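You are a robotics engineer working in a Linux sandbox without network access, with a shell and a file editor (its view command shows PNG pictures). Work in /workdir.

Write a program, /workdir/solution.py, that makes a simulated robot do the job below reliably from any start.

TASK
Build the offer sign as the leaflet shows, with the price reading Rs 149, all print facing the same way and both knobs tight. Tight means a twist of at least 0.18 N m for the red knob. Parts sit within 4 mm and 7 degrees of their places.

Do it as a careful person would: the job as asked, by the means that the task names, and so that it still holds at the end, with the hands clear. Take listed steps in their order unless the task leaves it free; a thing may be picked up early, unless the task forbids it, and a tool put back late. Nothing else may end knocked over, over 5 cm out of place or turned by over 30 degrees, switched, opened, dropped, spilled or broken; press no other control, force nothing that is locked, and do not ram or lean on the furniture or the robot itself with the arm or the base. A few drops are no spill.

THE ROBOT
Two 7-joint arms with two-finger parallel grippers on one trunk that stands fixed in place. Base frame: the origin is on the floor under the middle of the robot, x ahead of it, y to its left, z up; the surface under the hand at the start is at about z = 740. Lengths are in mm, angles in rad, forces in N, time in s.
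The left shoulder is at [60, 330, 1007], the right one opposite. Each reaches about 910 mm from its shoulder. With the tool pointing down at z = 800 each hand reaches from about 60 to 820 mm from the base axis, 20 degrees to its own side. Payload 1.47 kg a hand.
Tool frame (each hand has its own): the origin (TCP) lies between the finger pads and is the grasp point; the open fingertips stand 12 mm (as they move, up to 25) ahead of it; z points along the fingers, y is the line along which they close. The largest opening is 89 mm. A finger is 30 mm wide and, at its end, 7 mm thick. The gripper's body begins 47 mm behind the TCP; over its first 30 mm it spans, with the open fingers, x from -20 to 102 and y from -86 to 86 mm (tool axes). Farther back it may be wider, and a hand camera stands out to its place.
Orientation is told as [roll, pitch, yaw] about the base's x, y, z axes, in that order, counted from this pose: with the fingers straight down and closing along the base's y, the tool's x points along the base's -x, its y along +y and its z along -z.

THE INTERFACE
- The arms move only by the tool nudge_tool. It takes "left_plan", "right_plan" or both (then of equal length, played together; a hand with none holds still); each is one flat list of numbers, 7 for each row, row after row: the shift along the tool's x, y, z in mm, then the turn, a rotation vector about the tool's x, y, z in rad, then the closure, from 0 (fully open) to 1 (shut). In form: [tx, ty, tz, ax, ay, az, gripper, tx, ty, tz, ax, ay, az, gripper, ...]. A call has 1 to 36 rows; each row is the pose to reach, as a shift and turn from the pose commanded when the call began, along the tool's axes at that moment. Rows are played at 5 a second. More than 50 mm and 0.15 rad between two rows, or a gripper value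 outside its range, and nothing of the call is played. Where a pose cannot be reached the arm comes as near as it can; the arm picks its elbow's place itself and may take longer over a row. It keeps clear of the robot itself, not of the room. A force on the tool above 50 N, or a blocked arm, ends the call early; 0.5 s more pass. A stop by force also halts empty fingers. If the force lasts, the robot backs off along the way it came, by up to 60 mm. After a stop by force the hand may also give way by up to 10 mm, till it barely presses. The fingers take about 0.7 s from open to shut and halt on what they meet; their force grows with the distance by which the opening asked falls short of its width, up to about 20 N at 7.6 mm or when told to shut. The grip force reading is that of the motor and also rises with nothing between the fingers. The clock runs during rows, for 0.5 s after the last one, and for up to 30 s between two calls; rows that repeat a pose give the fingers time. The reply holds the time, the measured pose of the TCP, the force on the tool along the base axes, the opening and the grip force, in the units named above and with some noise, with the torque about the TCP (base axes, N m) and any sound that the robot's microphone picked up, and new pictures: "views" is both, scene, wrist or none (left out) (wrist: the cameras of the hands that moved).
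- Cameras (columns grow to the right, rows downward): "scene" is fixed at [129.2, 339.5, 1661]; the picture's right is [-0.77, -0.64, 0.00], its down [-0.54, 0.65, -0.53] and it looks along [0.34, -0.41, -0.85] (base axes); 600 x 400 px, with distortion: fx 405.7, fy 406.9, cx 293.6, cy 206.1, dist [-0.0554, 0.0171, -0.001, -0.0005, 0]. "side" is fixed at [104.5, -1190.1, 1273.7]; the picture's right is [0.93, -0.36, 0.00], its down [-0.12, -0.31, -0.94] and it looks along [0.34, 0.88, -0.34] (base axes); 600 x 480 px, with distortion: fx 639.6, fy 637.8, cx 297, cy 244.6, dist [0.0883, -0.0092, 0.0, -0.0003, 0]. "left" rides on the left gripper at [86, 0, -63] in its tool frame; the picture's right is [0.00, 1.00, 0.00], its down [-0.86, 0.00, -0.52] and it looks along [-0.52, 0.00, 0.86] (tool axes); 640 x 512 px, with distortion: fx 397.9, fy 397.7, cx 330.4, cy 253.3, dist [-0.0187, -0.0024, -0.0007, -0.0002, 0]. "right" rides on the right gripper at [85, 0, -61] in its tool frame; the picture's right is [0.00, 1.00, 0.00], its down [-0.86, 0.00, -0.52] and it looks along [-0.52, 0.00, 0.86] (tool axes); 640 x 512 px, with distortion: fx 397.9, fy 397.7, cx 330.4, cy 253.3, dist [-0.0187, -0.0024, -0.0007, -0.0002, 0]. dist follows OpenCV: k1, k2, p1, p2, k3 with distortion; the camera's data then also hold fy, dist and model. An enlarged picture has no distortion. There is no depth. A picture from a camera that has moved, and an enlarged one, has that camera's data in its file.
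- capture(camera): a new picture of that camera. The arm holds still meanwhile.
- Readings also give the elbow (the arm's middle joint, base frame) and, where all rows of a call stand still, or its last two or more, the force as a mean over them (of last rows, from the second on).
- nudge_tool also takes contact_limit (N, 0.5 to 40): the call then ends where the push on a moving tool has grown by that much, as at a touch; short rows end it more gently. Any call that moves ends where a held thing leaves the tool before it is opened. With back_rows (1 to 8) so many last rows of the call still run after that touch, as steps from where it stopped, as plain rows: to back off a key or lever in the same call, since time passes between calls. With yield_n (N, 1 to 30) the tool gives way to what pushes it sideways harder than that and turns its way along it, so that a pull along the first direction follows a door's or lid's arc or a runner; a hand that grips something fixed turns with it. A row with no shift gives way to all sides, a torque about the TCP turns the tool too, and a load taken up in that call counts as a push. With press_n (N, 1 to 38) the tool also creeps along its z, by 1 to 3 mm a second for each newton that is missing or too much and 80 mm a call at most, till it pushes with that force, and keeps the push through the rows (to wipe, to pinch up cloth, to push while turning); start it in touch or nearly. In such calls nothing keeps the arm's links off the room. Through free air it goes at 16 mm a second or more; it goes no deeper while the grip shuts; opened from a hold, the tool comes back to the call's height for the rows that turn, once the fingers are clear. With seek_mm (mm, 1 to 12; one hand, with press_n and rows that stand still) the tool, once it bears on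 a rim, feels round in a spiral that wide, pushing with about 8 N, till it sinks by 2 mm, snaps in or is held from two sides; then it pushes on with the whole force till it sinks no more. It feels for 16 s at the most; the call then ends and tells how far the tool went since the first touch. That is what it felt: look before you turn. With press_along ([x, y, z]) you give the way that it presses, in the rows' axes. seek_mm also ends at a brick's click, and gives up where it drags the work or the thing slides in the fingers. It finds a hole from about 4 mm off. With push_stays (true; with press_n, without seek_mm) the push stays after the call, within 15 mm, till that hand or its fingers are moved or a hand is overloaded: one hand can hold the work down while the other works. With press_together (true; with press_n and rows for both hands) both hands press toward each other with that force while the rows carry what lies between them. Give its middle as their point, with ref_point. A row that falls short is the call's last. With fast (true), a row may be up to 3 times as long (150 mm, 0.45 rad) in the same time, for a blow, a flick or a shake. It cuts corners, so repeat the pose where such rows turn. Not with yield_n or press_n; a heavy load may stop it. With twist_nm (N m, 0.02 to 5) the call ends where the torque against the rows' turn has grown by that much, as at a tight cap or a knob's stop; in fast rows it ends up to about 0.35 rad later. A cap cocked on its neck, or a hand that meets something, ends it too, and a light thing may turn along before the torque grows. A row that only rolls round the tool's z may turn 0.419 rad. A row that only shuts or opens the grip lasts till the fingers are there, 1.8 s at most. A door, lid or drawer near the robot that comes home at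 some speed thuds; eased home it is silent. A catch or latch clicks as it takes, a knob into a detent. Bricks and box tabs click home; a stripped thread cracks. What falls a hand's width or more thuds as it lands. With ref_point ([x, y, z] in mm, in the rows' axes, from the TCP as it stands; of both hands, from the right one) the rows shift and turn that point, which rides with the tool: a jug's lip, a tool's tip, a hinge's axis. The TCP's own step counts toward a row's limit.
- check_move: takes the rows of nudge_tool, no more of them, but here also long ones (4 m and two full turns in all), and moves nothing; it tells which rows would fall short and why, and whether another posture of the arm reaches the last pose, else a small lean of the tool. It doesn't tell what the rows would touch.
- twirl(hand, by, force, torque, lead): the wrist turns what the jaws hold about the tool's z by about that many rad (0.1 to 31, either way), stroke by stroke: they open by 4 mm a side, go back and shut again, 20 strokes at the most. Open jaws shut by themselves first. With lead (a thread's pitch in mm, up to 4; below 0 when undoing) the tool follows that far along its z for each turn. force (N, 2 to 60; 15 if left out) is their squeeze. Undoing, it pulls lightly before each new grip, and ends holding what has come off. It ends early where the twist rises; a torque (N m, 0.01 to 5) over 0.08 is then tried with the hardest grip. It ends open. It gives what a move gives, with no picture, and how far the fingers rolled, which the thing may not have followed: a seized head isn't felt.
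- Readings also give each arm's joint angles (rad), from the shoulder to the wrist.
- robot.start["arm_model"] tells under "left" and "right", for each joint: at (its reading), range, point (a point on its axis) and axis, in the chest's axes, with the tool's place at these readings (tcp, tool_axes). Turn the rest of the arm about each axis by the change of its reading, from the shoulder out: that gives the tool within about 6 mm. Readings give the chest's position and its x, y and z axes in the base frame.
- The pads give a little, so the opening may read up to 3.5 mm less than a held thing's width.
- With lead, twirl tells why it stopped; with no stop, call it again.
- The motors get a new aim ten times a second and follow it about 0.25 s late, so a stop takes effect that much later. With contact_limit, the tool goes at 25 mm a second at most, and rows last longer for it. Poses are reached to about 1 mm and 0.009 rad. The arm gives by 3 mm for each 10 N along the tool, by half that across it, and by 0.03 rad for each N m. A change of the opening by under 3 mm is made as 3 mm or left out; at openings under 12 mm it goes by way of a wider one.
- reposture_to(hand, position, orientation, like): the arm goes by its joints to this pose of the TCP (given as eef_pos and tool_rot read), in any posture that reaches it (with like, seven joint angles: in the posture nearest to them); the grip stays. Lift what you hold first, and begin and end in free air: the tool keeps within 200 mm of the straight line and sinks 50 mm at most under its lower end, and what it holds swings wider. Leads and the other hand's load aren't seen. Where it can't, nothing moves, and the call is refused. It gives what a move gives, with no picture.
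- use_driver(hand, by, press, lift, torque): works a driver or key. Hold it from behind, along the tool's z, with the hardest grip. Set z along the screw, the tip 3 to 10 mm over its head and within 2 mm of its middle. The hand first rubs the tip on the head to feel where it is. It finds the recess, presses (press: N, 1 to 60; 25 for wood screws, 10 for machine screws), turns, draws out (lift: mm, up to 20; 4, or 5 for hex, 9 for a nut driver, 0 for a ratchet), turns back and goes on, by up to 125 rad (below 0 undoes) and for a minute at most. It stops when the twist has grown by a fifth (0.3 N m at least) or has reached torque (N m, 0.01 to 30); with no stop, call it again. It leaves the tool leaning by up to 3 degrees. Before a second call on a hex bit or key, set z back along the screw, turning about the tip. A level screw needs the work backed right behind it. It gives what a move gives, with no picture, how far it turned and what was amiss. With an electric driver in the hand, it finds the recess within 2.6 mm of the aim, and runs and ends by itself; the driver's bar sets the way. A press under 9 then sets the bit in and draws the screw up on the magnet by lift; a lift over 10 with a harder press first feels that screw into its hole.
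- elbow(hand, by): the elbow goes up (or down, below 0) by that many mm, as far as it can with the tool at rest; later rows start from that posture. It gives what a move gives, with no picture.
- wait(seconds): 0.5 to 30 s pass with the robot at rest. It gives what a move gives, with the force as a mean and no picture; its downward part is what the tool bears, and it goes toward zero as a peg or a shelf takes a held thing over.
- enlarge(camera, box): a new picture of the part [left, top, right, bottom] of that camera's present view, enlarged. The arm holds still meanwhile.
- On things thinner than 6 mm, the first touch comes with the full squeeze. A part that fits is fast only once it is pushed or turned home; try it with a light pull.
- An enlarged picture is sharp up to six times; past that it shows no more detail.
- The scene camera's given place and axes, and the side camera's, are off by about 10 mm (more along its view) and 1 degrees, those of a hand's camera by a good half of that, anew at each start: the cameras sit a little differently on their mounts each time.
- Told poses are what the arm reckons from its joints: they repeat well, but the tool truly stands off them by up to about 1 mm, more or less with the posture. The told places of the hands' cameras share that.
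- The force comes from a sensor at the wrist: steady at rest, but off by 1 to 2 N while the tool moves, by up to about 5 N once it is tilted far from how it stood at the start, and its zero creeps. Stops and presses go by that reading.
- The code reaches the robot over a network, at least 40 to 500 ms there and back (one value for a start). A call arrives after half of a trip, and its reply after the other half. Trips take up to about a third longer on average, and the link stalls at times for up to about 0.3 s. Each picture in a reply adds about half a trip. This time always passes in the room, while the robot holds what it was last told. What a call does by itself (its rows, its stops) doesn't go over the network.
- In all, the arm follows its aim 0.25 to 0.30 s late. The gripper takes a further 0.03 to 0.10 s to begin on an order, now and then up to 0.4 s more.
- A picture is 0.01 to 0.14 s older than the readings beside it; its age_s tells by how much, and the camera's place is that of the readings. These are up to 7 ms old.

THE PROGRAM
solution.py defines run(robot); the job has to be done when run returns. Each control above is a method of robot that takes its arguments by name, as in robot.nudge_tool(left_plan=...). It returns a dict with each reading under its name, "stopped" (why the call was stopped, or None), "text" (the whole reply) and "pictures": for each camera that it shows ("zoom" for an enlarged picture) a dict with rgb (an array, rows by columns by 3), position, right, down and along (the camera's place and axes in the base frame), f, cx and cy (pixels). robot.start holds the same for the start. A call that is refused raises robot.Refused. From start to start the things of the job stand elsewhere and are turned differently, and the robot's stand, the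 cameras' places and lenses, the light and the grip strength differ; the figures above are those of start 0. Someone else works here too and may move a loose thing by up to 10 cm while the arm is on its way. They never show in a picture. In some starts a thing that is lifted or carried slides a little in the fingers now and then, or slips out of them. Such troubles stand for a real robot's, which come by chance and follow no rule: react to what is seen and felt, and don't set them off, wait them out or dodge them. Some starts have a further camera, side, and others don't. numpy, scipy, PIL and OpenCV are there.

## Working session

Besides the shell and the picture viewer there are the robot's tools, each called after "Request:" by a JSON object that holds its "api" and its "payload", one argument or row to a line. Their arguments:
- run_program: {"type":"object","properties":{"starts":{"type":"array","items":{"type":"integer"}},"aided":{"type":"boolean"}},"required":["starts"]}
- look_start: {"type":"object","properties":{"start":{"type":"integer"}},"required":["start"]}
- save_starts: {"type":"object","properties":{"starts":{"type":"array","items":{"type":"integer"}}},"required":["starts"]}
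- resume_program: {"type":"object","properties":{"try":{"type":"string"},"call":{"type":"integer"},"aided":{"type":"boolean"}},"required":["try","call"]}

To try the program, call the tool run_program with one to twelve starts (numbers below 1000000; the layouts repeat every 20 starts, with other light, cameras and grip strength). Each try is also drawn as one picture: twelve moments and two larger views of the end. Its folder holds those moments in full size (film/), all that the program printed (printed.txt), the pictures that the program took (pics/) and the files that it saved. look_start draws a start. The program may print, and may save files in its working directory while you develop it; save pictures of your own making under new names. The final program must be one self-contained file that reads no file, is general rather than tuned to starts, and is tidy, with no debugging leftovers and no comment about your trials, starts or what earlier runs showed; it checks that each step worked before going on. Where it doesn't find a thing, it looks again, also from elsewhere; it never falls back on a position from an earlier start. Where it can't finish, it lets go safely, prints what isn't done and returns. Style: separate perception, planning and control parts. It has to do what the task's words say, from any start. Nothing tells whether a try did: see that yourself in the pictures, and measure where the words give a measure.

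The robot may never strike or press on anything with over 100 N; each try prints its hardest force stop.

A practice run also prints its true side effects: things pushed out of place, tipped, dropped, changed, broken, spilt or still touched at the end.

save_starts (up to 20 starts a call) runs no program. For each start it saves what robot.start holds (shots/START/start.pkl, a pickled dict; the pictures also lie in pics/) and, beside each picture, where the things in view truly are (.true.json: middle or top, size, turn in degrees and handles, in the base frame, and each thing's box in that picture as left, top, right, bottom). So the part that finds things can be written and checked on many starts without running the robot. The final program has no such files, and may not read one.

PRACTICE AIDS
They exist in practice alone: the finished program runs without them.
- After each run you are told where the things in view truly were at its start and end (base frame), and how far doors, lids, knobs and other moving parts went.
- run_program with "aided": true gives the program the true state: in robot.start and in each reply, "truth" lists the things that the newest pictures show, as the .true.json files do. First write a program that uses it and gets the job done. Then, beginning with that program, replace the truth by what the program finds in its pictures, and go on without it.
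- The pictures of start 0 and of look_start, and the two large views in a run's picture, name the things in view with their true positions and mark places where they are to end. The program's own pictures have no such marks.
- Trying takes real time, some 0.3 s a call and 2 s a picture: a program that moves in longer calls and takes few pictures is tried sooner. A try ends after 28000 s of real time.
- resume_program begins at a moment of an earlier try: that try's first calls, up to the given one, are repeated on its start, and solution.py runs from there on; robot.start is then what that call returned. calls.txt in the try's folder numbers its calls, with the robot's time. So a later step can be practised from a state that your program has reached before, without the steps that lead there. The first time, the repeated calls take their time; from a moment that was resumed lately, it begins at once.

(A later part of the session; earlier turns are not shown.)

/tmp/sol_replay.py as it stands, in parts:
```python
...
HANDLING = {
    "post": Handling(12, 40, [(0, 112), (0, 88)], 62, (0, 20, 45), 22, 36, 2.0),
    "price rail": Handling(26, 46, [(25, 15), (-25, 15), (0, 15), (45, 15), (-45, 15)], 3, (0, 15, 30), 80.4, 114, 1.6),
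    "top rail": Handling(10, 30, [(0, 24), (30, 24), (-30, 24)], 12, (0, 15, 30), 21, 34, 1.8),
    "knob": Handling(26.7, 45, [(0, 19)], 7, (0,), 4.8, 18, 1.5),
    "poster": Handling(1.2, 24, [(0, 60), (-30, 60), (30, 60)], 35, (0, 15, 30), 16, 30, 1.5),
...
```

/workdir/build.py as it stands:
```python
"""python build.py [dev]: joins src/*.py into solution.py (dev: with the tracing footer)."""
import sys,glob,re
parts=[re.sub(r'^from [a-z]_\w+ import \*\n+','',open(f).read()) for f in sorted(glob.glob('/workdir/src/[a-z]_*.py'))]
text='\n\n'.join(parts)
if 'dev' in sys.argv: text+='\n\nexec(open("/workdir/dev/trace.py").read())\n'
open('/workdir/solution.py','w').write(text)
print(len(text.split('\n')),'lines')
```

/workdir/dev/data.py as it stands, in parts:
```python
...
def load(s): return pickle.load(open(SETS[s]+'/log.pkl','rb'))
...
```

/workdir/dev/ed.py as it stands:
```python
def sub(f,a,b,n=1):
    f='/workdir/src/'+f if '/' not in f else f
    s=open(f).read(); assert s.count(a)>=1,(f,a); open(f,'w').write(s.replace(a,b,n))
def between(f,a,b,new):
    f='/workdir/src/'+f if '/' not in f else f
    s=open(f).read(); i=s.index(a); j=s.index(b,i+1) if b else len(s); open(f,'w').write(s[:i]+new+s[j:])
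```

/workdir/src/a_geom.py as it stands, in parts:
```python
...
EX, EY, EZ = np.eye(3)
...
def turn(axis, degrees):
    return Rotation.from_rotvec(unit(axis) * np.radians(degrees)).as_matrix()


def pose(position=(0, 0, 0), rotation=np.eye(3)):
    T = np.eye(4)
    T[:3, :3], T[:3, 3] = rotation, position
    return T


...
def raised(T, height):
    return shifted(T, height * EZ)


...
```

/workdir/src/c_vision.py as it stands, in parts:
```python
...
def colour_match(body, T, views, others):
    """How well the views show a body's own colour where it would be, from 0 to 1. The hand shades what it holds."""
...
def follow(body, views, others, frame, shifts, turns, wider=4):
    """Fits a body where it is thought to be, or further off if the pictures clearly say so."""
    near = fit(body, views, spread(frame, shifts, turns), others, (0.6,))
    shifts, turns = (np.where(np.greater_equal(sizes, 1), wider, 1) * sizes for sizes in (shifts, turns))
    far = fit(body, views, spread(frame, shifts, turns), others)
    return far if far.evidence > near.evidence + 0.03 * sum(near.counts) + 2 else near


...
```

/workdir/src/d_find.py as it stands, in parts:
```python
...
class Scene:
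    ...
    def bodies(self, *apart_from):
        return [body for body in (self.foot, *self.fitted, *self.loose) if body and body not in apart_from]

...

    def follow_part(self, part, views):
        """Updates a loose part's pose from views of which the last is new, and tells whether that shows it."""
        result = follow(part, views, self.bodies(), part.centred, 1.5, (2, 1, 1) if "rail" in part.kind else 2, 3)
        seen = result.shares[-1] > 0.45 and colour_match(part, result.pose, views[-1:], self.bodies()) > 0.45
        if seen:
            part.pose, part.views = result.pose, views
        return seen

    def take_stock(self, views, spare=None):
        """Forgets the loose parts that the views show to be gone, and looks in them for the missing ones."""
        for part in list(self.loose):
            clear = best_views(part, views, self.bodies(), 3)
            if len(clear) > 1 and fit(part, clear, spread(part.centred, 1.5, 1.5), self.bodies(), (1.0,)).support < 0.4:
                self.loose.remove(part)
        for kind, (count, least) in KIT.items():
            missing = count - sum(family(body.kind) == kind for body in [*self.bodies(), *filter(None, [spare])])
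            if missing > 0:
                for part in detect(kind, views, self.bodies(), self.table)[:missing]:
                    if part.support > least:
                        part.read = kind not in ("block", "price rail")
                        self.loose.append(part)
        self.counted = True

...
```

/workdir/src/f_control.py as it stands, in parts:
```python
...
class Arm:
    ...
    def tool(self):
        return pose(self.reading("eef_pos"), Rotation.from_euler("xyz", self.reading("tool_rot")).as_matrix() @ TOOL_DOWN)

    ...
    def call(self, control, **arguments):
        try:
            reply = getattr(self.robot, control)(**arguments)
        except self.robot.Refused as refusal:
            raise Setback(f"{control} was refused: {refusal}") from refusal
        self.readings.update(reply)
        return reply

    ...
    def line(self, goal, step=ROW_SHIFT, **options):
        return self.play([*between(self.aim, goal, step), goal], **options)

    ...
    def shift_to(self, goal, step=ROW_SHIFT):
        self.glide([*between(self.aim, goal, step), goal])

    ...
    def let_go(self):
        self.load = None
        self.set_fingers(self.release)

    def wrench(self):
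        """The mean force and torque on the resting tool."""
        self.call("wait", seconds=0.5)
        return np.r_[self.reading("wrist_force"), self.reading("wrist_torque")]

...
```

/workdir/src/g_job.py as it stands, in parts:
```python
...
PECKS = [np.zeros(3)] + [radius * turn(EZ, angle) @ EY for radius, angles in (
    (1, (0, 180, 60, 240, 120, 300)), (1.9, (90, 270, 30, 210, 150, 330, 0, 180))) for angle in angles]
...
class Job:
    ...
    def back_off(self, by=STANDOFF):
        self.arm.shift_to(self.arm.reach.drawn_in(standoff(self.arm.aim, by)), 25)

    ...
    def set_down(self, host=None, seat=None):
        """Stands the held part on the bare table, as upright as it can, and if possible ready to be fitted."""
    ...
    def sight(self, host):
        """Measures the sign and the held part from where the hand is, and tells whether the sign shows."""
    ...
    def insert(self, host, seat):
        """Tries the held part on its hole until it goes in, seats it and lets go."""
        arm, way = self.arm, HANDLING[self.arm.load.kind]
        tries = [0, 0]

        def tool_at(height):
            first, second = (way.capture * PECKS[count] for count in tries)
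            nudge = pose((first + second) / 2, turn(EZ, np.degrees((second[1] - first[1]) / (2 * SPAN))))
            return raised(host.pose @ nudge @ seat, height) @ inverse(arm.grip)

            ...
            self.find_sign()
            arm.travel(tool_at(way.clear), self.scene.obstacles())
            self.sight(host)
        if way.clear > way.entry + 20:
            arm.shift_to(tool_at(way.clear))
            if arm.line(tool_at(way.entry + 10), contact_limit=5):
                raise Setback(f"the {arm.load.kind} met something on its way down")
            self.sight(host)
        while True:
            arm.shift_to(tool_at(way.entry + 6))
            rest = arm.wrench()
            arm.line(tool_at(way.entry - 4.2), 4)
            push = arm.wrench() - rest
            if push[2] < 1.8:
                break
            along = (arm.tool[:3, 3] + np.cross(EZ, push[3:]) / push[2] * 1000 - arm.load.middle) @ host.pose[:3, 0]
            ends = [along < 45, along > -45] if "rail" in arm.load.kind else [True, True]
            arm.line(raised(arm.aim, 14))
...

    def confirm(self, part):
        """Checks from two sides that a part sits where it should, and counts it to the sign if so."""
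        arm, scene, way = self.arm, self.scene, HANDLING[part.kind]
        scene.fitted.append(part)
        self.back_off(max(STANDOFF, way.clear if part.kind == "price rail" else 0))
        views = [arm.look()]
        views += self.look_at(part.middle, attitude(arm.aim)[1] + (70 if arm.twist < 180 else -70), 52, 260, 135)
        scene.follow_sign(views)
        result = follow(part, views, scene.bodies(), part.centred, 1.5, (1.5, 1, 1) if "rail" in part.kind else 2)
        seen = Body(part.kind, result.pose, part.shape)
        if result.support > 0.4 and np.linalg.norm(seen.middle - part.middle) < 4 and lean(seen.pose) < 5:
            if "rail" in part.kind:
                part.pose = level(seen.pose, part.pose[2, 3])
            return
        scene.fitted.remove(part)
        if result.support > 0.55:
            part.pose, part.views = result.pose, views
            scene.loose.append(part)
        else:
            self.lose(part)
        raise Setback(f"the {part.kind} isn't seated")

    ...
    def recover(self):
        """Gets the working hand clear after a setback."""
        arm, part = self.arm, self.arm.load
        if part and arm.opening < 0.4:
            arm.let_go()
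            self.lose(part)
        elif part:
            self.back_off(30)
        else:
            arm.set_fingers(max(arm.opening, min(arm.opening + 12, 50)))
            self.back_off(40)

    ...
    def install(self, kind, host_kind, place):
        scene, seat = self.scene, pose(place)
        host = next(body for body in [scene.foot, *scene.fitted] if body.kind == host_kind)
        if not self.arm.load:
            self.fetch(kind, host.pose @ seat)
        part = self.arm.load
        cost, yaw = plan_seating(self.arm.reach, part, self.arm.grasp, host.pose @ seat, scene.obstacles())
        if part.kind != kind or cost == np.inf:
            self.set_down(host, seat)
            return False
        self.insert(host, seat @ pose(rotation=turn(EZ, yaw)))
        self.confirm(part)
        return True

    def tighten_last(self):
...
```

```bash
cd /workdir; for r in 021_start2 021_start0 021_start5 022_start0; do echo $r; grep -A14 "insert.*\(0, 147\|66.6\)\|insert foot.*147" runs/$r/trace.txt | grep "wrench\|insert\|>>\|!!" | cut -c1-150 | head -14; done
```

```text
021_start2
  224 #98 p28  insert foot@[547.9, 50.1, 757.0] y-61 l0 [0.0, 0.0, 66.6]
  235 #105 p30   = wrench [-0.3, 0.1, -0.1, -0.06, -0.05, -0.01] at [570.8, 10.4, 920.2] w26.1
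  238 #107 p30   = wrench [-0.3, 0.0, -0.2, -0.04, -0.04, 0.0] at [570.7, 10.8, 910.4] w26.1
  452 #237 p64  insert foot@[547.1, 52.0, 757.0] y-61 l0 [0.0, 0.0, 147.0]
  459 #241 p65   = wrench [-0.3, -0.4, 0.0, 0.04, -0.01, 0.02] at [547.8, 50.6, 951.6] w9.8
  462 #243 p65   = wrench [-0.2, 0.0, 0.1, -0.01, 0.0, 0.01] at [548.5, 50.0, 941.7] w9.8
021_start0
  114 #43 p14  insert foot@[440.1, -48.4, 757.0] y-147 l0 [-100.0, 0.0, 12.0]
  121 #47 p15   = wrench [-0.4, 0.0, -0.8, 0.0, -0.05, 0.02] at [523.4, 7.7, 905.7] w12.1
  124 #49 p15   = wrench [0.0, -0.1, -0.7, 0.01, 0.0, 0.02] at [523.8, 7.4, 895.2] w12.1
  144 #62 p19  insert foot@[439.4, -47.8, 757.0] y-147 l0 [100.0, 0.0, 12.0]
  150 #66 p20   = wrench [-0.2, 0.0, -0.6, 0.0, -0.03, 0.02] at [353.2, -103.5, 907.4] w12.1
  153 #68 p20   = wrench [-0.3, -0.2, -0.6, 0.03, -0.04, 0.01] at [353.1, -103.3, 896.9] w12.1
  183 #84 p25  insert foot@[440.1, -48.3, 757.0] y-147 l0 [0.0, 0.0, 66.6]
  194 #91 p27   = wrench [-0.3, -0.1, -0.5, 0.0, -0.04, 0.0] at [417.9, -61.2, 921.1] w26.0
  197 #93 p27   = wrench [-0.5, -0.5, 2.6, 0.31, -0.34, 0.03] at [418.3, -61.6, 912.2] w26.0
  201 #97 p28   = wrench [-0.2, 0.0, -0.6, -0.02, -0.01, 0.01] at [417.9, -61.6, 922.1] w26.0
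  204 #99 p28   = wrench [-0.7, -0.2, 1.6, 0.2, -0.31, 0.02] at [418.0, -61.7, 911.9] w26.0
  208 #103 p29   = wrench [-0.2, -0.2, -0.5, 0.03, -0.03, 0.01] at [417.3, -60.9, 920.6] w26.0
  210 #105 p29   = wrench [-0.5, -0.1, -0.6, 0.01, -0.08, 0.0] at [417.5, -60.5, 910.7] w26.0
  382 #210 p58  insert foot@[438.7, -47.9, 757.0] y-147 l0 [0.0, 0.0, 147.0]
021_start5
  216 #88 p26  insert foot@[416.9, -34.7, 757.0] y86 l0 [0.0, 0.0, 66.6]
  230 #96 p28   = wrench [-0.2, -0.2, -0.2, 0.05, -0.02, 0.01] at [418.8, -10.0, 920.8] w26.0
  233 #98 p28   = wrench [-0.4, 0.5, 7.7, 0.12, 0.06, 0.01] at [418.7, -10.8, 915.9] w26.0
  238 #102 p29   = wrench [-0.1, 0.0, -0.3, 0.02, 0.0, 0.0] at [415.9, -10.0, 920.8] w26.0
  241 #104 p29   = wrench [-0.1, 0.1, -0.1, 0.01, -0.01, 0.0] at [415.6, -9.9, 910.5] w26.0
022_start0
  123 #57 p14  insert foot@[439.4, -47.1, 757.0] y-147 l0 [-100.0, 0.0, 12.0]
  131 #62 p15   = wrench [-0.2, 0.2, -0.6, -0.04, -0.03, 0.01] at [522.8, 8.2, 905.1] w12.1
  134 #64 p15   = wrench [-0.2, 0.2, -0.7, -0.02, -0.03, 0.02] at [522.6, 7.9, 895.4] w12.1
  159 #81 p19  insert foot@[438.9, -46.8, 757.0] y-147 l0 [100.0, 0.0, 12.0]
  167 #86 p20   = wrench [-0.3, -0.2, -0.7, 0.03, -0.05, 0.0] at [355.6, -101.4, 907.0] w12.1
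  170 #88 p20   = wrench [-0.3, -0.2, -0.6, 0.03, -0.05, 0.01] at [356.1, -101.6, 896.8] w12.1
  204 #109 p25  insert foot@[439.3, -46.9, 757.0] y-147 l0 [0.0, 0.0, 66.6]
  218 #118 p27   = wrench [-0.4, -0.1, -0.6, 0.02, -0.05, 0.01] at [417.9, -61.0, 921.2] w26.0
  221 #120 p27   = wrench [-0.4, -0.4, 2.4, 0.27, -0.33, 0.0] at [417.5, -61.3, 912.9] w26.0
  226 #125 p28   = wrench [-0.5, -0.1, -0.5, 0.03, -0.06, 0.01] at [418.6, -61.3, 922.2] w26.0
  229 #127 p28   = wrench [-0.4, -0.1, 2.0, 0.17, -0.28, 0.02] at [418.2, -61.4, 912.9] w26.0
  234 #132 p29   = wrench [-0.5, -0.3, -0.6, 0.05, -0.07, 0.01] at [417.6, -61.0, 922.0] w26.0
  237 #134 p29   = wrench [-0.6, -0.3, -0.6, 0.04, -0.08, 0.01] at [417.8, -59.5, 911.8] w26.0
  440 #268 p58  insert foot@[439.3, -46.6, 757.0] y-147 l0 [0.0, 0.0, 147.0]
```

```bash
cd /workdir; grep -A42 "382 #210" runs/021_start0/trace.txt | cut -c1-170
```

```text
  382 #210 p58   follow top rail s0.72 c1.00 [0.75] [254] d [0.5 0.5 0. ] [-0.1 -0.8  0.4]
  382 #210 p58  insert foot@[438.7, -47.9, 757.0] y-147 l0 [0.0, 0.0, 147.0]
  390 #213 p59   follow top rail s0.32 c1.00 [0.33] [276] d [-0.3  0.3 -0.7] [-0.8  1.2 -0.2]
  390 #213 p59   follow foot s0.76 c1.00 [1.] [32] d [-0.9  1.4  0. ] [ 0.   0.  -0.2]
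  393 #215 p59   = wrench [-0.9, -0.4, -0.4, 0.08, -0.13, 0.02] at [441.0, -48.1, 951.4] w9.5
  396 #217 p59   = wrench [-1.0, 0.2, 7.3, 0.21, -0.29, 0.02] at [442.0, -50.0, 945.8] w9.5
  397 #219 p60   follow top rail s0.37 c1.00 [0.38] [262] d [-0.5  0.2  0.7] [ 0.9 -1.7 -0.2]
  397 #219 p60   follow foot s0.75 c1.00 [0.99] [32] d [-0.2 -0.1  0. ] [ 0.  0. -0.]
  400 #221 p60   = wrench [-0.8, -0.2, -0.3, 0.02, -0.09, 0.01] at [442.2, -50.6, 952.1] w9.5
  403 #223 p60   = wrench [-1.0, -0.1, 6.2, 0.21, -0.33, 0.03] at [443.1, -51.7, 945.7] w9.5
  404 #225 p61   follow top rail s0.39 c1.00 [0.4] [268] d [-0.2  0.4  0.4] [ 0.9 -1.  -0.1]
  404 #225 p61   follow foot s0.77 c1.00 [1.] [33] d [-0.1  0.   0. ] [0. 0. 0.]
  407 #227 p61   = wrench [-0.9, -0.1, -0.5, 0.02, -0.11, 0.01] at [442.1, -49.7, 952.4] w9.5
  410 #229 p61   = wrench [-0.8, -0.1, 0.2, 0.01, -0.02, 0.01] at [441.8, -49.2, 942.7] w9.5
  411 #230 p61   >> nudge_tool {'contact_limit': 8} stopped in row 3 (left hand): the force on the tool changed by as much as was asked; the commanded pose now lies on th
  412 #231 p61   = set_fingers 30 -> 29.9 0.0N
  412 #231 p61  confirm top rail@[440.4, -48.4, 900.0] y-147 l0
  417 #235 p63   follow foot s0.88 c1.00 [1.   0.87] [ 83 122] d [ 0.6 -0.7  0.1] [-0.   0.   0.1]
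  417 #235 p63   follow top rail s0.87 c1.00 [0.88 0.89] [369 441] d [-1.   1.7 10.6] [-0.4 -5.9  0.5]
  417 #235 p63   !! Setback the top rail isn't seated
  417 #235 p63 recover
  419 #236 p63  = set_fingers 88 -> 88.4 0.1N
  421 #237 p63 install top rail foot [0,0,147]
  421 #237 p63  park left
  424 #238 p63  pick top rail@[441.3, -49.0, 910.6] y-146 l5 G([0, 0, 37] a[0.0, 0.0, -1.0] w10)
  431 #242 p65   follow top rail s0.84 c1.00 [0.9  0.81] [297 359] d [ 0.4 -0.9  0.2] [ 0.5 -0.3  0. ]
  437 #245 p65   = set_fingers 0 -> 10.0 20.1N
  439 #247 p66   follow top rail s0.67 c1.00 [0.72] [146] d [-0.1  0.6 -0.6] [ 0.6 -0.   0.1]
  439 #247 p66  insert foot@[439.5, -48.2, 757.0] y-147 l0 [0.0, 0.0, 147.0]
  440 #249 p67   follow top rail s0.70 c1.00 [0.74] [146] d [ 0.1  0.3 -0. ] [ 0.4 -0.3  0. ]
  440 #249 p67   follow foot s0.89 c1.00 [1.] [82] d [ 0.9 -1.  -0. ] [-0.   0.   0.1]
  443 #251 p67   = wrench [-0.5, 0.2, -0.8, -0.03, -0.08, 0.01] at [438.0, -46.2, 951.0] w10.0
  446 #253 p67   = wrench [0.0, 0.1, -0.6, -0.02, -0.01, 0.01] at [437.3, -47.0, 941.7] w9.5
  449 #255 p67   = set_fingers 30 -> 29.9 0.1N
  449 #255 p67  confirm top rail@[438.2, -47.8, 900.0] y-147 l0
  454 #259 p69   follow foot s0.87 c1.00 [1.   0.85] [104 166] d [-0.  -0.1  0. ] [ 0. -0.  0.]
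  454 #259 p69   follow top rail s0.81 c1.00 [0.86 0.77] [360 293] d [0.4 0.1 0.1] [-0.3 -0.1  0.1]
  454 #259 p69 install knob top rail [-100.0,0,16.2]
  454 #259 p69  pick knob@[367.6, -276.9, 754.1] y1 l0 G([0, 0, 32] a[0.0, 0.0, -1.0] w27)
  460 #262 p70   follow knob s0.89 c1.00 [0.96 0.92 0.89 0.94] [40 38 40 75] d [-0.3 -0.2 -0.4] [ 0.1  0.1 -0.1]
  466 #265 p70   = set_fingers 0 -> 28.1 19.7N
  468 #267 p71   follow knob s0.76 c1.00 [0.88] [61] d [0.1 0.8 0. ] [-0.1  0.2  0. ]
  468 #267 p71  insert top rail@[437.9, -48.0, 900.0] y-147 l0 [-100.0, 0.0, 16.2]
  472 #269 p72   follow knob s0.80 c1.00 [0.92] [62] d [ 0.   0.3 -0.9] [ 0.  -0.3  0. ]
```

```bash
cd /workdir; export OMP_NUM_THREADS=1; cat > /tmp/e.py <<'EOF'
import sys; sys.path.insert(0,'/workdir/dev')
from ed import *
between('d_find.py','    def follow_part','    def take_stock','''    def follow_part(self, part, views):
        """Updates a loose part's pose from views of which the last is new, and tells whether that shows it.

        If the older views disagree, the part is taken to have slid a little on what it lies on.
        """
        result = follow(part, views, self.bodies(), part.centred, 1.5, (2, 1, 1) if "rail" in part.kind else 2, 3)
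        if result.shares[-1] < 0.7:
            slid = follow(part, views[-1:], self.bodies(), pose(part.middle), (2, 2, 0.5), (0.5, 0.5, 2), 3)
            if slid.shares[0] > max(0.6, result.shares[-1] + 0.15):
                result, views = slid, views[-1:]
        seen = result.shares[-1] > 0.45 and colour_match(part, result.pose, views[-1:], self.bodies()) > 0.45
        if seen:
            part.pose, part.views = result.pose, views
        return seen

''')
between('g_job.py','        while True:\n            arm.shift_to(tool_at(way.entry + 6))','    def confirm','''        while max(tries) < len(PECKS):
            arm.shift_to(tool_at(way.entry + 6))
            rest = arm.wrench()
            arm.line(tool_at(way.entry - 4.2), 4)
            push = arm.wrench() - rest
            if push[2] < 1.8 and np.linalg.norm(push[3:]) < 0.2:
                if way.entry > 5:
                    arm.line(tool_at(0.3), 10, contact_limit=8)
                if arm.tool[2, 3] < tool_at(4.5)[2, 3]:
                    part = arm.load
                    arm.let_go()
                    part.pose = host.pose @ seat
                    return True
                push = np.r_[EZ, 0, 0, 0]
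            along = (arm.tool[:3, 3] + np.cross(EZ, push[3:]) / max(push[2], 1) * 1000 - arm.load.middle) @ host.pose[:3, 0]
            ends = [along < 45, along > -45] if "rail" in arm.load.kind else [True, True]
            arm.line(raised(arm.aim, tool_at(way.entry + 10)[2, 3] - arm.aim[2, 3]), 10)
            tries = [count + missed for count, missed in zip(tries, ends)]
            self.sight(host)
        return False

''')
sub('g_job.py','''        """Tries the held part on its hole until it goes in, seats it and lets go."""''','''        """Tries the held part on its hole, seats it and lets go; tells whether it went in."""''')
sub('g_job.py','''        self.insert(host, seat @ pose(rotation=turn(EZ, yaw)))
        self.confirm(part)
        return True
''','''        if self.insert(host, seat @ pose(rotation=turn(EZ, yaw))):
            self.confirm(part)
            return True
        self.back_off(HANDLING[kind].clear)
        if kind != "poster":
            self.set_down(host, seat)
        return False
''')
sub('g_job.py','''        arm, part = self.arm, self.arm.load
        if part and arm.opening < 0.4:''','''        arm, part = self.arm, self.arm.load
        arm.call("wait", seconds=1)
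        if part and arm.opening < 0.4:''')
EOF
python /tmp/e.py; python build.py dev; grep -n "poster" runs/022_start0/trace.txt | cut -c1-160 | tail; tail -22 runs/022_start0/trace.txt | grep set_f
```

```text
2087 lines
9:   93 #47 p12  = take_stock price rail@[537.3, 314.4, 761.4] y10 l2 s0.89 | top rail@[436.8, 251.3, 767.9] y2 l0 s0.75 | poster@[571.0, -311.8, 779.6] y-88 l2
329: 1152 #637 p77 install poster top rail [0,0,10]
330: 1152 #637 p77  pick poster@[571.0, -311.8, 779.6] y-88 l2 G([0, 0, 73] a[0.0, 0.0, -1.0] w1)
331: 1156 #640 p78   follow poster s0.72 c1.00 [0.82 0.76 0.91 0.54] [148 147 148 221] d [-0.1  0.  -0.2] [0.3 0.3 0.1]
339: 1179 #655 p80  confirm poster@[439.6, -48.3, 932.1] y-146 l0
341: 1186 #661 p82   follow poster s0.92 c1.00 [1.   0.87] [200 125] d [ 0.6 -0.9 -2. ] [ 0.1  0.1 -0.2]
 1150 #636 p77  = set_fingers 36 -> 36.7 0.1N
 1162 #643 p78   = set_fingers 0 -> 0.9 15.9N
 1179 #655 p80   = set_fingers 24 -> 24.0 0.1N
```

Request:
{"api": "run_program", "payload": {
  "starts": [41,43,45,46,47,50]
}}

```text
start 41: the program ran to its end; ended at 824 s after 400 calls; force stops 0; side effects: none; picture: runs/023_start41/film.png
truly, at the start (base frame, mm): sign foot middle [686.0, -22.0, 757.0], turned -130.0 degrees; sign post middle [567.0, 193.0, 824.0], turned -91.0 degrees; sign post middle [637.0, 193.0, 824.0], turned -91.0 degrees; red price rail middle [659.0, 341.0, 763.0], turned 13.0 degrees; rupee price block middle [628.0, -305.0, 781.0], turned -91.0 degrees; one price block middle [704.0, -231.0, 781.0], turned -91.0 degrees; four price block middle [702.0, -375.0, 781.0], turned -91.0 degrees; nine price block middle [629.0, -230.0, 781.0], turned -91.0 degrees; black top rail middle [637.0, 263.0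, 768.0], turned -1.0 degrees; offer poster middle [775.0, -304.0, 781.0], turned -91.0 degrees; red knob middle [572.0, -261.0, 754.0], turned 89.0 degrees; red knob middle [570.0, -341.0, 754.0], turned 89.0 degrees; seven price block middle [627.0, -377.0, 781.0], turned -91.0 degrees; five price block middle [703.0, -303.0, 781.0], turned -91.0 degrees; price block tray middle [668.0, -303.0, 752.0], turned -91.0 degrees; sign frame tray middle [637.0, 268.0, 754.0], turned -91.0 degrees
truly, at the end (base frame, mm): sign foot middle [618.0, -57.0, 757.0], turned -153.0 degrees; sign post middle [707.0, -12.0, 830.0], turned -153.0 degrees; sign post middle [529.0, -102.0, 830.0], turned -153.0 degrees; red price rail middle [618.0, -57.0, 815.0], turned -153.0 degrees; rupee price block middle [672.0, -30.0, 846.0], turned -153.0 degrees; one price block middle [634.0, -48.0, 846.0], turned -153.0 degrees; four price block middle [601.0, -66.0, 846.0], turned -153.0 degrees; nine price block middle [629.0, -230.0, 781.0], turned -91.0 degrees; black top rail middle [637.0, 263.0, 768.0], turned -1.0 degrees; offer poster middle [775.0, -304.0, 781.0], turned -91.0 degrees; red knob middle [572.0, -261.0, 754.0], turned 89.0 degrees; red knob middle [570.0, -341.0, 754.0], turned 89.0 degrees; sign frame tray middle [637.0, 268.0, 754.0], turned -91.0 degrees; seven price block middle [627.0, -377.0, 781.0], turned -91.0 degrees
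823s install !! the 9 isn't to be found
Not done: the 9 isn't to be found.
sim 823s cpu 83s calls 400

start 43: the program ran to its end; ended at 1245 s after 632 calls; force stops 0; side effects: none; picture: runs/023_start43/film.png
truly, at the start (base frame, mm): sign foot middle [552.0, -61.0, 757.0], turned -13.0 degrees; sign post middle [414.0, 249.0, 824.0], turned -110.0 degrees; sign post middle [480.0, 225.0, 824.0], turned -110.0 degrees; red price rail middle [528.0, 356.0, 763.0], turned -20.0 degrees; rupee price block middle [475.0, -268.0, 781.0], turned -90.0 degrees; one price block middle [550.0, -193.0, 781.0], turned -90.0 degrees; four price block middle [550.0, -337.0, 781.0], turned -90.0 degrees; nine price block middle [475.0, -193.0, 781.0], turned -90.0 degrees; black top rail middle [482.0, 273.0, 768.0], turned 164.0 degrees; offer poster middle [622.0, -265.0, 781.0], turned -90.0 degrees; red knob middle [418.0, -225.0, 754.0], turned 90.0 degrees; red knob middle [418.0, -305.0, 754.0], turned 90.0 degrees; seven price block middle [475.0, -340.0, 781.0], turned -90.0 degrees; five price block middle [550.0, -265.0, 781.0], turned -90.0 degrees; sign frame tray middle [506.0, 295.0, 754.0], turned -110.0 degrees; price block tray middle [515.0, -265.0, 752.0], turned -90.0 degrees
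truly, at the end (base frame, mm): sign foot middle [499.0, -45.0, 757.0], turned -13.0 degrees; sign post middle [597.0, -68.0, 830.0], turned 74.0 degrees; sign post middle [401.0, -22.0, 830.0], turned 163.0 degrees; red price rail middle [499.0, -45.0, 815.0], turned -13.0 degrees; rupee price block middle [441.0, -32.0, 846.0], turned -13.0 degrees; one price block middle [481.0, -41.0, 846.0], turned -13.0 degrees; four price block middle [518.0, -49.0, 846.0], turned -12.0 degrees; nine price block middle [559.0, -59.0, 846.0], turned -13.0 degrees; black top rail middle [499.0, -45.0, 900.0], turned 167.0 degrees; offer poster middle [498.0, -45.0, 932.0], turned 167.0 degrees; red knob middle [401.0, -22.0, 905.0], turned 58.0 degrees; red knob middle [597.0, -68.0, 905.0], turned 55.0 degrees; seven price block middle [474.0, -340.0, 781.0], turned -90.0 degrees; sign frame tray middle [506.0, 295.0, 754.0], turned -110.0 degrees; five price block middle [549.0, -265.0, 781.0], turned -90.0 degrees; price block tray middle [513.0, -265.0, 752.0], turned -90.0 degrees
1199s confirm !! the poster isn't seated
The sign is built.
sim 1245s cpu 54s calls 632

start 45: the program ran to its end; ended at 1676 s after 882 calls; force stops 0; side effects: sign tray b on the floor; picture: runs/023_start45/film.png
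truly, at the start (base frame, mm): sign foot middle [416.0, -34.0, 757.0], turned 86.0 degrees; sign post middle [363.0, 196.0, 824.0], turned -103.0 degrees; sign post middle [431.0, 180.0, 824.0], turned -103.0 degrees; red price rail middle [508.0, 295.0, 763.0], turned 168.0 degrees; rupee price block middle [451.0, -309.0, 781.0], turned -96.0 degrees; one price block middle [534.0, -243.0, 781.0], turned -96.0 degrees; four price block middle [495.0, -484.0, 750.0], turned 158.0 degrees; nine price block middle [459.0, -235.0, 781.0], turned -96.0 degrees; black top rail middle [447.0, 249.0, 768.0], turned -13.0 degrees; offer poster middle [599.0, -323.0, 781.0], turned -96.0 degrees; red knob middle [399.0, -260.0, 754.0], turned 84.0 degrees; red knob middle [390.0, -340.0, 754.0], turned 84.0 degrees; seven price block middle [443.0, -381.0, 781.0], turned -96.0 degrees; five price block middle [526.0, -315.0, 781.0], turned -96.0 degrees; price block tray middle [491.0, -311.0, 752.0], turned -96.0 degrees; red dishcloth middle [817.0, -402.0, 760.0], its own corners [[774.0, -336.0, 741.0], [754.0, -467.0, 760.0], [794.0, -453.0, 774.0], [911.0, -380.0, 741.0]], 28% lying open
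truly, at the end (base frame, mm): sign foot middle [418.0, -34.0, 757.0], turned 85.0 degrees; sign post middle [426.0, 66.0, 830.0], turned -6.0 degrees; sign post middle [410.0, -133.0, 830.0], turned 175.0 degrees; red price rail middle [418.0, -33.0, 815.0], turned 85.0 degrees; rupee price block middle [414.0, -92.0, 846.0], turned 85.0 degrees; one price block middle [417.0, -52.0, 846.0], turned 85.0 degrees; four price block middle [419.0, -13.0, 846.0], turned 85.0 degrees; nine price block middle [423.0, 28.0, 846.0], turned 85.0 degrees; black top rail middle [418.0, -33.0, 900.0], turned -94.0 degrees; offer poster middle [489.0, -66.0, 748.0], turned 85.0 degrees; red knob middle [426.0, 66.0, 905.0], turned 151.0 degrees; red knob middle [410.0, -133.0, 905.0], turned 151.0 degrees; five price block middle [642.0, 237.0, 750.0], turned -20.0 degrees; yellow t-shirt middle [798.0, 359.0, 772.0], its own corners (two of the hem, then the upper outer ends) [[719.0, 355.0, 741.0], [791.0, 363.0, 741.0], [847.0, 261.0, 741.0], [743.0, 436.0, 741.0]], the middle of its top edge [882.0, 336.0, 745.0], 20% lying open; sign frame tray middle [448.0, 253.0, 754.0], turned -103.0 degrees; seven price block middle [513.0, 53.0, 750.0], turned 149.0 degrees
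1477s confirm !! the poster isn't seated
1675s install !! the poster isn't to be found
Not done: the poster isn't to be found.
sim 1675s cpu 73s calls 882

start 46: the program ran to its end; ended at 1060 s after 620 calls; force stops 0; side effects: none; picture: runs/023_start46/film.png
truly, at the start (base frame, mm): sign foot middle [674.0, -15.0, 757.0], turned 175.0 degrees; sign post middle [605.0, 220.0, 824.0], turned -92.0 degrees; sign post middle [675.0, 217.0, 824.0], turned -92.0 degrees; red price rail middle [660.0, 383.0, 762.0], turned -171.0 degrees; rupee price block middle [614.0, -256.0, 781.0], turned -96.0 degrees; one price block middle [696.0, -188.0, 781.0], turned -96.0 degrees; four price block middle [746.0, -425.0, 750.0], turned 141.0 degrees; nine price block middle [622.0, -181.0, 781.0], turned -96.0 degrees; black top rail middle [523.0, 189.0, 758.0], turned 104.0 degrees; offer poster middle [761.0, -267.0, 781.0], turned -96.0 degrees; red knob middle [562.0, -207.0, 754.0], turned 84.0 degrees; red knob middle [554.0, -287.0, 754.0], turned 84.0 degrees; seven price block middle [607.0, -327.0, 781.0], turned -96.0 degrees; five price block middle [689.0, -260.0, 781.0], turned -96.0 degrees; price block tray middle [654.0, -257.0, 752.0], turned -96.0 degrees; sign frame tray middle [678.0, 292.0, 754.0], turned -92.0 degrees
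truly, at the end (base frame, mm): sign foot middle [607.0, -11.0, 757.0], turned 179.0 degrees; sign post middle [707.0, -12.0, 830.0], turned -91.0 degrees; sign post middle [507.0, -10.0, 830.0], turned -91.0 degrees; red price rail middle [607.0, -10.0, 815.0], turned 179.0 degrees; rupee price block middle [667.0, -11.0, 846.0], turned 179.0 degrees; one price block middle [626.0, -11.0, 846.0], turned 180.0 degrees; four price block middle [588.0, -10.0, 846.0], turned 180.0 degrees; nine price block middle [545.0, -10.0, 846.0], turned 179.0 degrees; black top rail middle [607.0, -11.0, 900.0], turned 179.0 degrees; offer poster middle [761.0, -267.0, 781.0], turned -96.0 degrees; red knob middle [580.0, -99.0, 748.0], turned -20.0 degrees; red knob middle [561.0, -440.0, 748.0], turned 85.0 degrees; five price block middle [689.0, -260.0, 781.0], turned -96.0 degrees; price block tray middle [654.0, -257.0, 752.0], turned -96.0 degrees; seven price block middle [607.0, -327.0, 781.0], turned -96.0 degrees; sign frame tray middle [678.0, 292.0, 754.0], turned -92.0 degrees
Not done: nothing came of it.
sim 1060s cpu 127s calls 620

start 47: the program ran to its end; ended at 661 s after 355 calls; force stops 0; side effects: none; picture: runs/023_start47/film.png
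truly, at the start (base frame, mm): sign foot middle [593.0, -29.0, 757.0], turned -13.0 degrees; sign post middle [478.0, 223.0, 824.0], turned -94.0 degrees; sign post middle [548.0, 219.0, 824.0], turned -94.0 degrees; red price rail middle [550.0, 414.0, 754.0], turned 176.0 degrees; rupee price block middle [536.0, -265.0, 781.0], turned -100.0 degrees; one price block middle [623.0, -204.0, 781.0], turned -100.0 degrees; four price block middle [598.0, -346.0, 781.0], turned -100.0 degrees; nine price block middle [549.0, -191.0, 781.0], turned -100.0 degrees; black top rail middle [553.0, 288.0, 768.0], turned -4.0 degrees; offer poster middle [682.0, -288.0, 781.0], turned -100.0 degrees; red knob middle [488.0, -213.0, 754.0], turned 80.0 degrees; red knob middle [474.0, -292.0, 754.0], turned 80.0 degrees; seven price block middle [524.0, -336.0, 781.0], turned -100.0 degrees; five price block middle [611.0, -275.0, 781.0], turned -100.0 degrees; price block tray middle [576.0, -269.0, 752.0], turned -100.0 degrees; sign frame tray middle [553.0, 293.0, 754.0], turned -94.0 degrees
truly, at the end (base frame, mm): sign foot middle [540.0, -2.0, 757.0], turned -2.0 degrees; sign post middle [440.0, 2.0, 830.0], turned -92.0 degrees; sign post middle [639.0, -5.0, 830.0], turned 88.0 degrees; red price rail middle [597.0, 551.0, 753.0], turned -163.0 degrees; rupee price block middle [536.0, -265.0, 781.0], turned -100.0 degrees; one price block middle [623.0, -204.0, 781.0], turned -100.0 degrees; four price block middle [598.0, -346.0, 781.0], turned -100.0 degrees; nine price block middle [549.0, -191.0, 781.0], turned -100.0 degrees; black top rail middle [562.0, 324.0, 768.0], turned -8.0 degrees; offer poster middle [682.0, -288.0, 781.0], turned -100.0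 degrees; red knob middle [488.0, -213.0, 754.0], turned 80.0 degrees; red knob middle [474.0, -292.0, 754.0], turned 80.0 degrees; sign frame tray middle [565.0, 330.0, 754.0], turned -97.0 degrees; yellow t-shirt middle [898.0, 410.0, 772.0], its own corners (two of the hem, then the upper outer ends) [[819.0, 405.0, 741.0], [891.0, 413.0, 741.0], [947.0, 311.0, 741.0], [843.0, 487.0, 741.0]], the middle of its top edge [982.0, 387.0, 745.0], 20% lying open; seven price block middle [524.0, -336.0, 781.0], turned -100.0 degrees
280s pick !! the price rail has moved
425s pick !! the fingers didn't close on the price rail
554s pick !! the price rail has moved
Not done: the price rail has moved.
sim 661s cpu 88s calls 355

start 50: the program ran to its end; ended at 1100 s after 614 calls; force stops 0; side effects: none; picture: runs/023_start50/film.png
truly, at the start (base frame, mm): sign foot middle [509.0, -53.0, 757.0], turned 33.0 degrees; sign post middle [386.0, 163.0, 824.0], turned -90.0 degrees; sign post middle [456.0, 162.0, 824.0], turned -90.0 degrees; red price rail middle [443.0, 344.0, 761.0], turned -3.0 degrees; rupee price block middle [443.0, -311.0, 781.0], turned -91.0 degrees; one price block middle [520.0, -238.0, 781.0], turned -91.0 degrees; four price block middle [552.0, -473.0, 750.0], turned -163.0 degrees; nine price block middle [445.0, -236.0, 781.0], turned -91.0 degrees; black top rail middle [427.0, 258.0, 768.0], turned 179.0 degrees; offer poster middle [590.0, -311.0, 781.0], turned -91.0 degrees; red knob middle [387.0, -267.0, 754.0], turned 89.0 degrees; red knob middle [385.0, -347.0, 754.0], turned 89.0 degrees; sign frame tray middle [457.0, 237.0, 754.0], turned -90.0 degrees; seven price block middle [442.0, -383.0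, 781.0], turned -91.0 degrees; five price block middle [518.0, -310.0, 781.0], turned -91.0 degrees; price block tray middle [483.0, -309.0, 752.0], turned -91.0 degrees
truly, at the end (base frame, mm): sign foot middle [509.0, -53.0, 757.0], turned 33.0 degrees; sign post middle [593.0, 2.0, 830.0], turned -151.0 degrees; sign post middle [425.0, -108.0, 830.0], turned -60.0 degrees; red price rail middle [509.0, -53.0, 815.0], turned 33.0 degrees; rupee price block middle [459.0, -85.0, 846.0], turned 33.0 degrees; one price block middle [494.0, -62.0, 846.0], turned 33.0 degrees; four price block middle [526.0, -43.0, 846.0], turned 34.0 degrees; nine price block middle [561.0, -19.0, 846.0], turned 33.0 degrees; black top rail middle [509.0, -53.0, 900.0], turned -147.0 degrees; offer poster middle [509.0, -54.0, 932.0], turned 33.0 degrees; red knob middle [425.0, -108.0, 905.0], turned 102.0 degrees; red knob middle [594.0, 2.0, 905.0], turned 101.0 degrees; seven price block middle [440.0, -383.0, 781.0], turned -91.0 degrees; five price block middle [516.0, -310.0, 781.0], turned -91.0 degrees; price block tray middle [481.0, -309.0, 752.0], turned -91.0 degrees; sign frame tray middle [457.0, 237.0, 754.0], turned -90.0 degrees
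The sign is built.
sim 1100s cpu 54s calls 614
```

```bash
cd /workdir; cat > dev/tr.sh <<'EOF'
#!/bin/bash
# tr.sh run from to [exclude-regex] [width]: trace lines between two sim times
awk -v a=$2 -v b=$3 '$1>=a && $1<=b' /workdir/runs/$1/trace.txt | grep -v "${4:-NOTHING}" | cut -c1-${5:-170}
EOF
chmod +x dev/tr.sh; dev/tr.sh 023_start41 430 830 'wrench\|follow foot\|park\|unwind' 230 | head -50
```

```text
  439 #204 p42   = set_fingers 46 -> 46.0 0.1N
  439 #204 p42  confirm price rail@[617.6, -57.4, 814.6] y-153 l0
  447 #210 p44   follow price rail s0.87 c1.00 [0.95 0.82] [312 352] d [-0.   0.2  1.4] [-0.4  0.   0. ]
  447 #210 p44 install Rs price rail [-59.7,0,6]
  452 #211 p44  pick Rs@[627.2, -303.9, 781.0] y-91 l0 G([3, 0, 66] a[-0.3, 0.0, -1.0] w20)
  456 #214 p45   follow Rs s0.77 c0.99 [0.8  0.87 0.64 0.9 ] [74 68 56 49] d [-0.3  0.1 -0.4] [-0.4 -0.4  0.3]
  462 #217 p45   = set_fingers 0 -> 19.9 27.3N
  465 #220 p46   follow Rs s0.76 c1.00 [0.97] [36] d [0.5 0.2 0.1] [-0.3 -0.2  0.1]
  465 #220 p46  insert price rail@[617.8, -58.0, 814.6] y-153 l0 [-59.7, 0.0, 6.0]
  471 #223 p47   follow Rs s0.70 c1.00 [0.89] [36] d [-0.6  0.2  0.3] [-0.2  0.2  0.1]
  471 #223 p47   follow price rail s0.84 c1.00 [0.91] [107] d [-0.5  0.1  0. ] [-0. -0. -0.]
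  477 #227 p48   follow Rs s0.70 c1.00 [0.93] [31] d [ 0.4  0.1 -0.4] [ 0.1 -0.6  0. ]
  477 #227 p48   follow price rail s0.80 c1.00 [0.91] [77] d [-0.2 -0.   0. ] [-0. -0.  0.]
  486 #233 p48   = set_fingers 44 -> 44.1 0.1N
  486 #233 p48  confirm Rs@[670.8, -29.3, 845.7] y-153 l0
  495 #239 p50   follow Rs s0.80 c0.95 [1.   0.87] [41 56] d [-0.6  0.1 -0.6] [-0.2 -0.6  0.2]
  495 #239 p50 install 1 price rail [-18.6,0,6]
  495 #239 p50  pick 1@[703.5, -230.3, 782.4] y-89 l0 G([0, 0, 66] a[0.0, 0.0, -1.0] w20)
  499 #242 p51   follow 1 s0.77 c1.00 [0.69 0.86 0.92] [64 65 44] d [-0.6  0.2 -1.7] [-1.2 -0.  -0.8]
  506 #245 p51   = set_fingers 0 -> 19.9 28.0N
  508 #248 p52   follow 1 s0.67 c1.00 [0.81] [47] d [-0.3  0.1  0. ] [-0.2  0.8  0.2]
  508 #248 p52  insert price rail@[616.8, -56.8, 814.7] y-153 l0 [-18.6, 0.0, 6.0]
  514 #251 p53   follow 1 s0.66 c1.00 [0.79] [49] d [-0.7  0.   1.1] [0.  0.5 0. ]
  514 #251 p53   follow price rail s0.84 c1.00 [0.99] [53] d [-0.5  0.1  0. ] [0.  0.  0.1]
  520 #255 p54   follow 1 s0.54 c1.00 [0.92] [14] d [ 0.2 -0.   0.4] [ 0.   0.9 -0. ]
  520 #255 p54   follow price rail s0.49 c1.00 [0.98] [10] d [ 0. -0.  0.] [0. 0. 0.]
  529 #261 p54   = set_fingers 44 -> 44.1 0.2N
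  529 #261 p54  confirm 1@[633.9, -47.3, 845.7] y-153 l0
  537 #267 p56   follow 1 s0.57 c0.64 [1. 1.] [19 66] d [ 0.1 -0.6 -0.4] [-0.6 -0.4 -0.1]
  537 #267 p56 install 4 price rail [19.4,0,6]
  537 #267 p56  pick 4@[700.5, -374.2, 781.6] y-90 l0 G([0, 0, 66] a[0.0, 0.0, -1.0] w20)
  542 #270 p57   follow 4 s0.72 c1.00 [0.9  0.65 0.51 0.84] [68 69 33 47] d [-0.3  0.8 -1. ] [-0.5 -0.3 -0.1]
  548 #273 p57   = set_fingers 0 -> 19.9 27.7N
  551 #276 p58   follow 4 s0.85 c1.00 [0.98] [66] d [ 1.   0.1 -0.1] [-0.3 -0.9  0. ]
  551 #276 p58  insert price rail@[617.1, -56.6, 814.7] y-153 l0 [19.4, 0.0, 6.0]
  556 #279 p59   follow 4 s0.70 c1.00 [0.81] [66] d [-0.7  0.3 -0.2] [0.1 1.8 0.2]
  556 #279 p59   follow price rail s0.70 c1.00 [1.] [23] d [-0.  0. -0.] [-0.  0. -0.]
  563 #283 p60   follow 4 s0.73 c1.00 [0.95] [33] d [ 0.2  0.1 -0. ] [ 0.1  0.7 -0. ]
  563 #283 p60   follow price rail s0.00 c1.00 [0.] [0] d [0. 0. 0.] [-0. -0. -0.]
  571 #289 p60   = set_fingers 44 -> 44.1 0.0N
  571 #289 p60  confirm 4@[600.1, -64.8, 845.7] y-153 l0
  579 #295 p62   follow 4 s0.60 c0.71 [0.99 0.93] [23 48] d [ 0.6 -0.1 -0.6] [-0.6 -0.8  0.4]
  579 #295 p62 install 9 price rail [61.9,0,6]
  579 #295 p62  read block@[626.2, -375.2, 790.1] y-90 l178
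  579 #295 p62   = study block@[626.2, -375.1, 789.9] y89 l178 [None, None]
  590 #299 p63   = study block@[626.1, -375.0, 790.6] y89 l179 [None, None]
  599 #303 p64   = study 7@[626.0, -375.5, 780.6] y-90 l0 ['7', '']
  599 #303 p64  search [615.76, -336.67, 757.0]
  614 #310 p66   = take_stock top rail@[637.0, 262.8, 768.4] y0 l0 s0.71 | poster@[773.7, -303.5, 778.0] y-91 l1 s0.80 | 7@[626.0, -375.5, 780.6] y-90 l0 s0.67 | 5@[701.7, -302.5, 782.0] y-91 l0 s0.57 | 5@[628.0, -229.1, 791.6] y8
  614 #310 p66  search [615.76, 223.33, 757.0]
```

View /workdir/runs/023_start45/film.png

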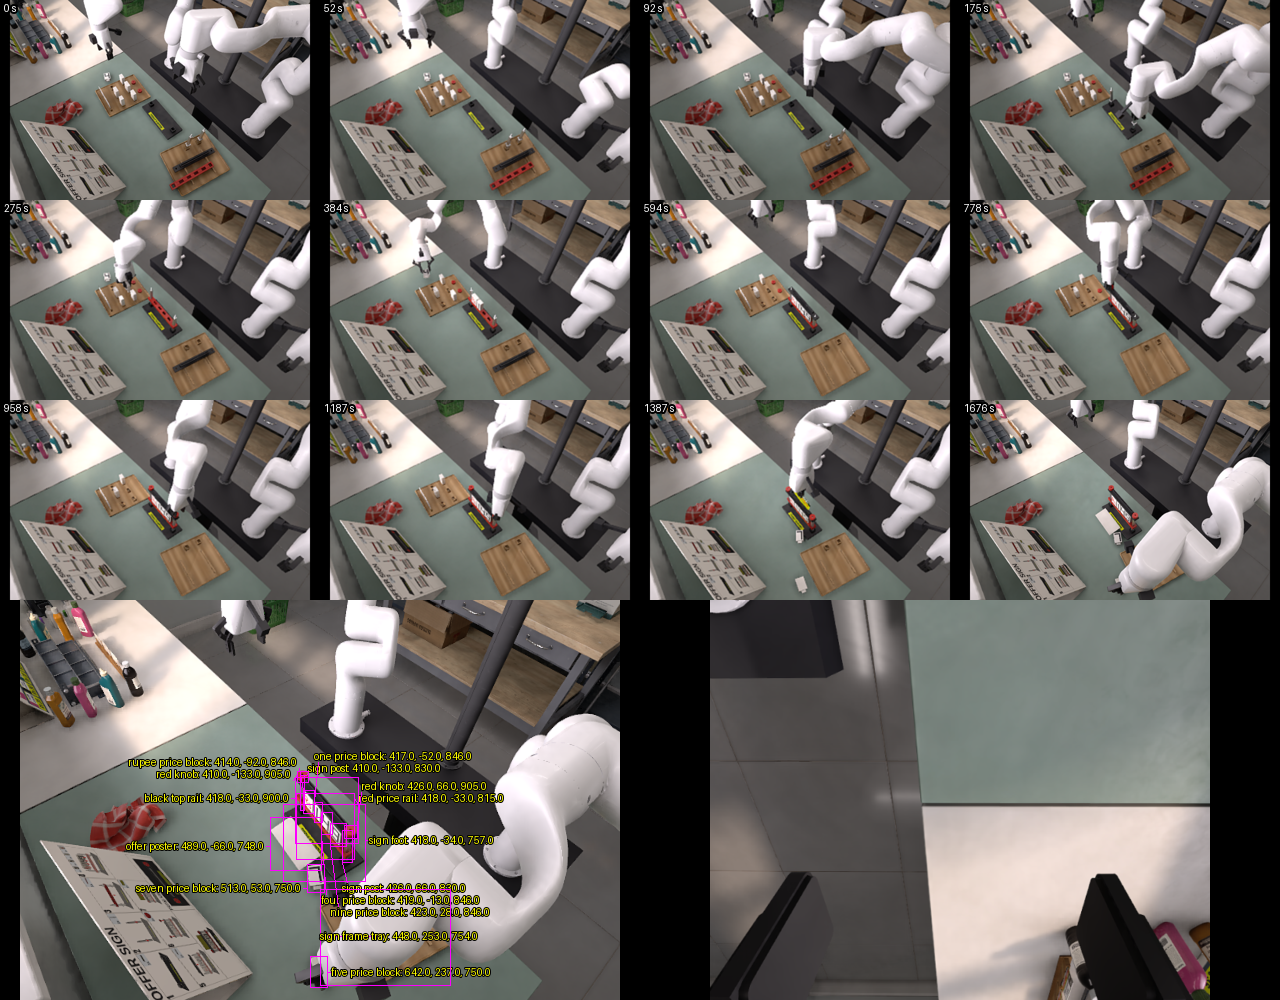

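```bash
cd /workdir; dev/tr.sh 023_start45 1340 1480 'follow foot\|park\|unwind' 200 | grep -A32 "install poster" | head -36; ls runs/023_start45/film runs/023_start45/pics | tr '\n' ' ' | cut -c1-600
```

```text
 1436 #767 p102 install poster top rail [0,0,10]
 1436 #767 p102  insert top rail@[442.6, -41.2, 899.8] y85 l0 [0.0, 0.0, 10.0]
 1439 #770 p103   follow top rail s0.40 c0.88 [0.48] [199] d [-0.5  1.3  0. ] [-0.   0.  -0.2]
 1442 #772 p103   = wrench [-0.1, 0.4, 1.2, -0.06, -0.03, 0.0] at [439.1, -40.3, 991.2] w0.7
 1444 #774 p103   = wrench [-0.3, 0.4, 1.1, -0.07, -0.06, 0.01] at [439.4, -40.6, 980.9] w0.7
 1447 #776 p103   = set_fingers 24 -> 24.0 0.0N
 1447 #776 p103  confirm poster@[438.8, -40.7, 931.8] y86 l0
 1455 #782 p105   follow poster s0.00 c0.00 [0.27 0.45] [200 189] d [1.2 1.6 1. ] [-3.5 -2.4  0.3]
 1455 #782 p105   lose poster@[441.3, -34.4, 931.8] y85 l0
 1455 #782 p105    search [441.26, -34.37, 931.77]
 1477 #791 p107     = take_stock 7@[443.0, -380.9, 781.3] y-96 l0 s0.78 | 5@[525.6, -315.2, 781.9] y-96 l0 s0.78
 1477 #791 p107   !! Setback the poster isn't seated
 1477 #791 p107 recover
runs/023_start45/film: 00_0s.png 01_52s.png 02_92s.png 03_175s.png 04_275s.png 05_384s.png 06_594s.png 07_778s.png 08_958s.png 09_1187s.png 10_1387s.png 11_1676s.png  runs/023_start45/pics: 000_left.json 000_left.png 000_right.json 000_right.png 000_scene.json 000_scene.png 000_side.json 000_side.png 009_left.json 009_left.png 012_left.json 012_left.png 018_left.json 018_left.png 025_right.json 025_right.png 029_right.json 029_right.png 034_right.json 034_right.png 038_right.json 038_right.png 044_right.json 044_right.png 047_right.json 047_right.png 054_left.json 054_left.png 060_left.json 06
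```

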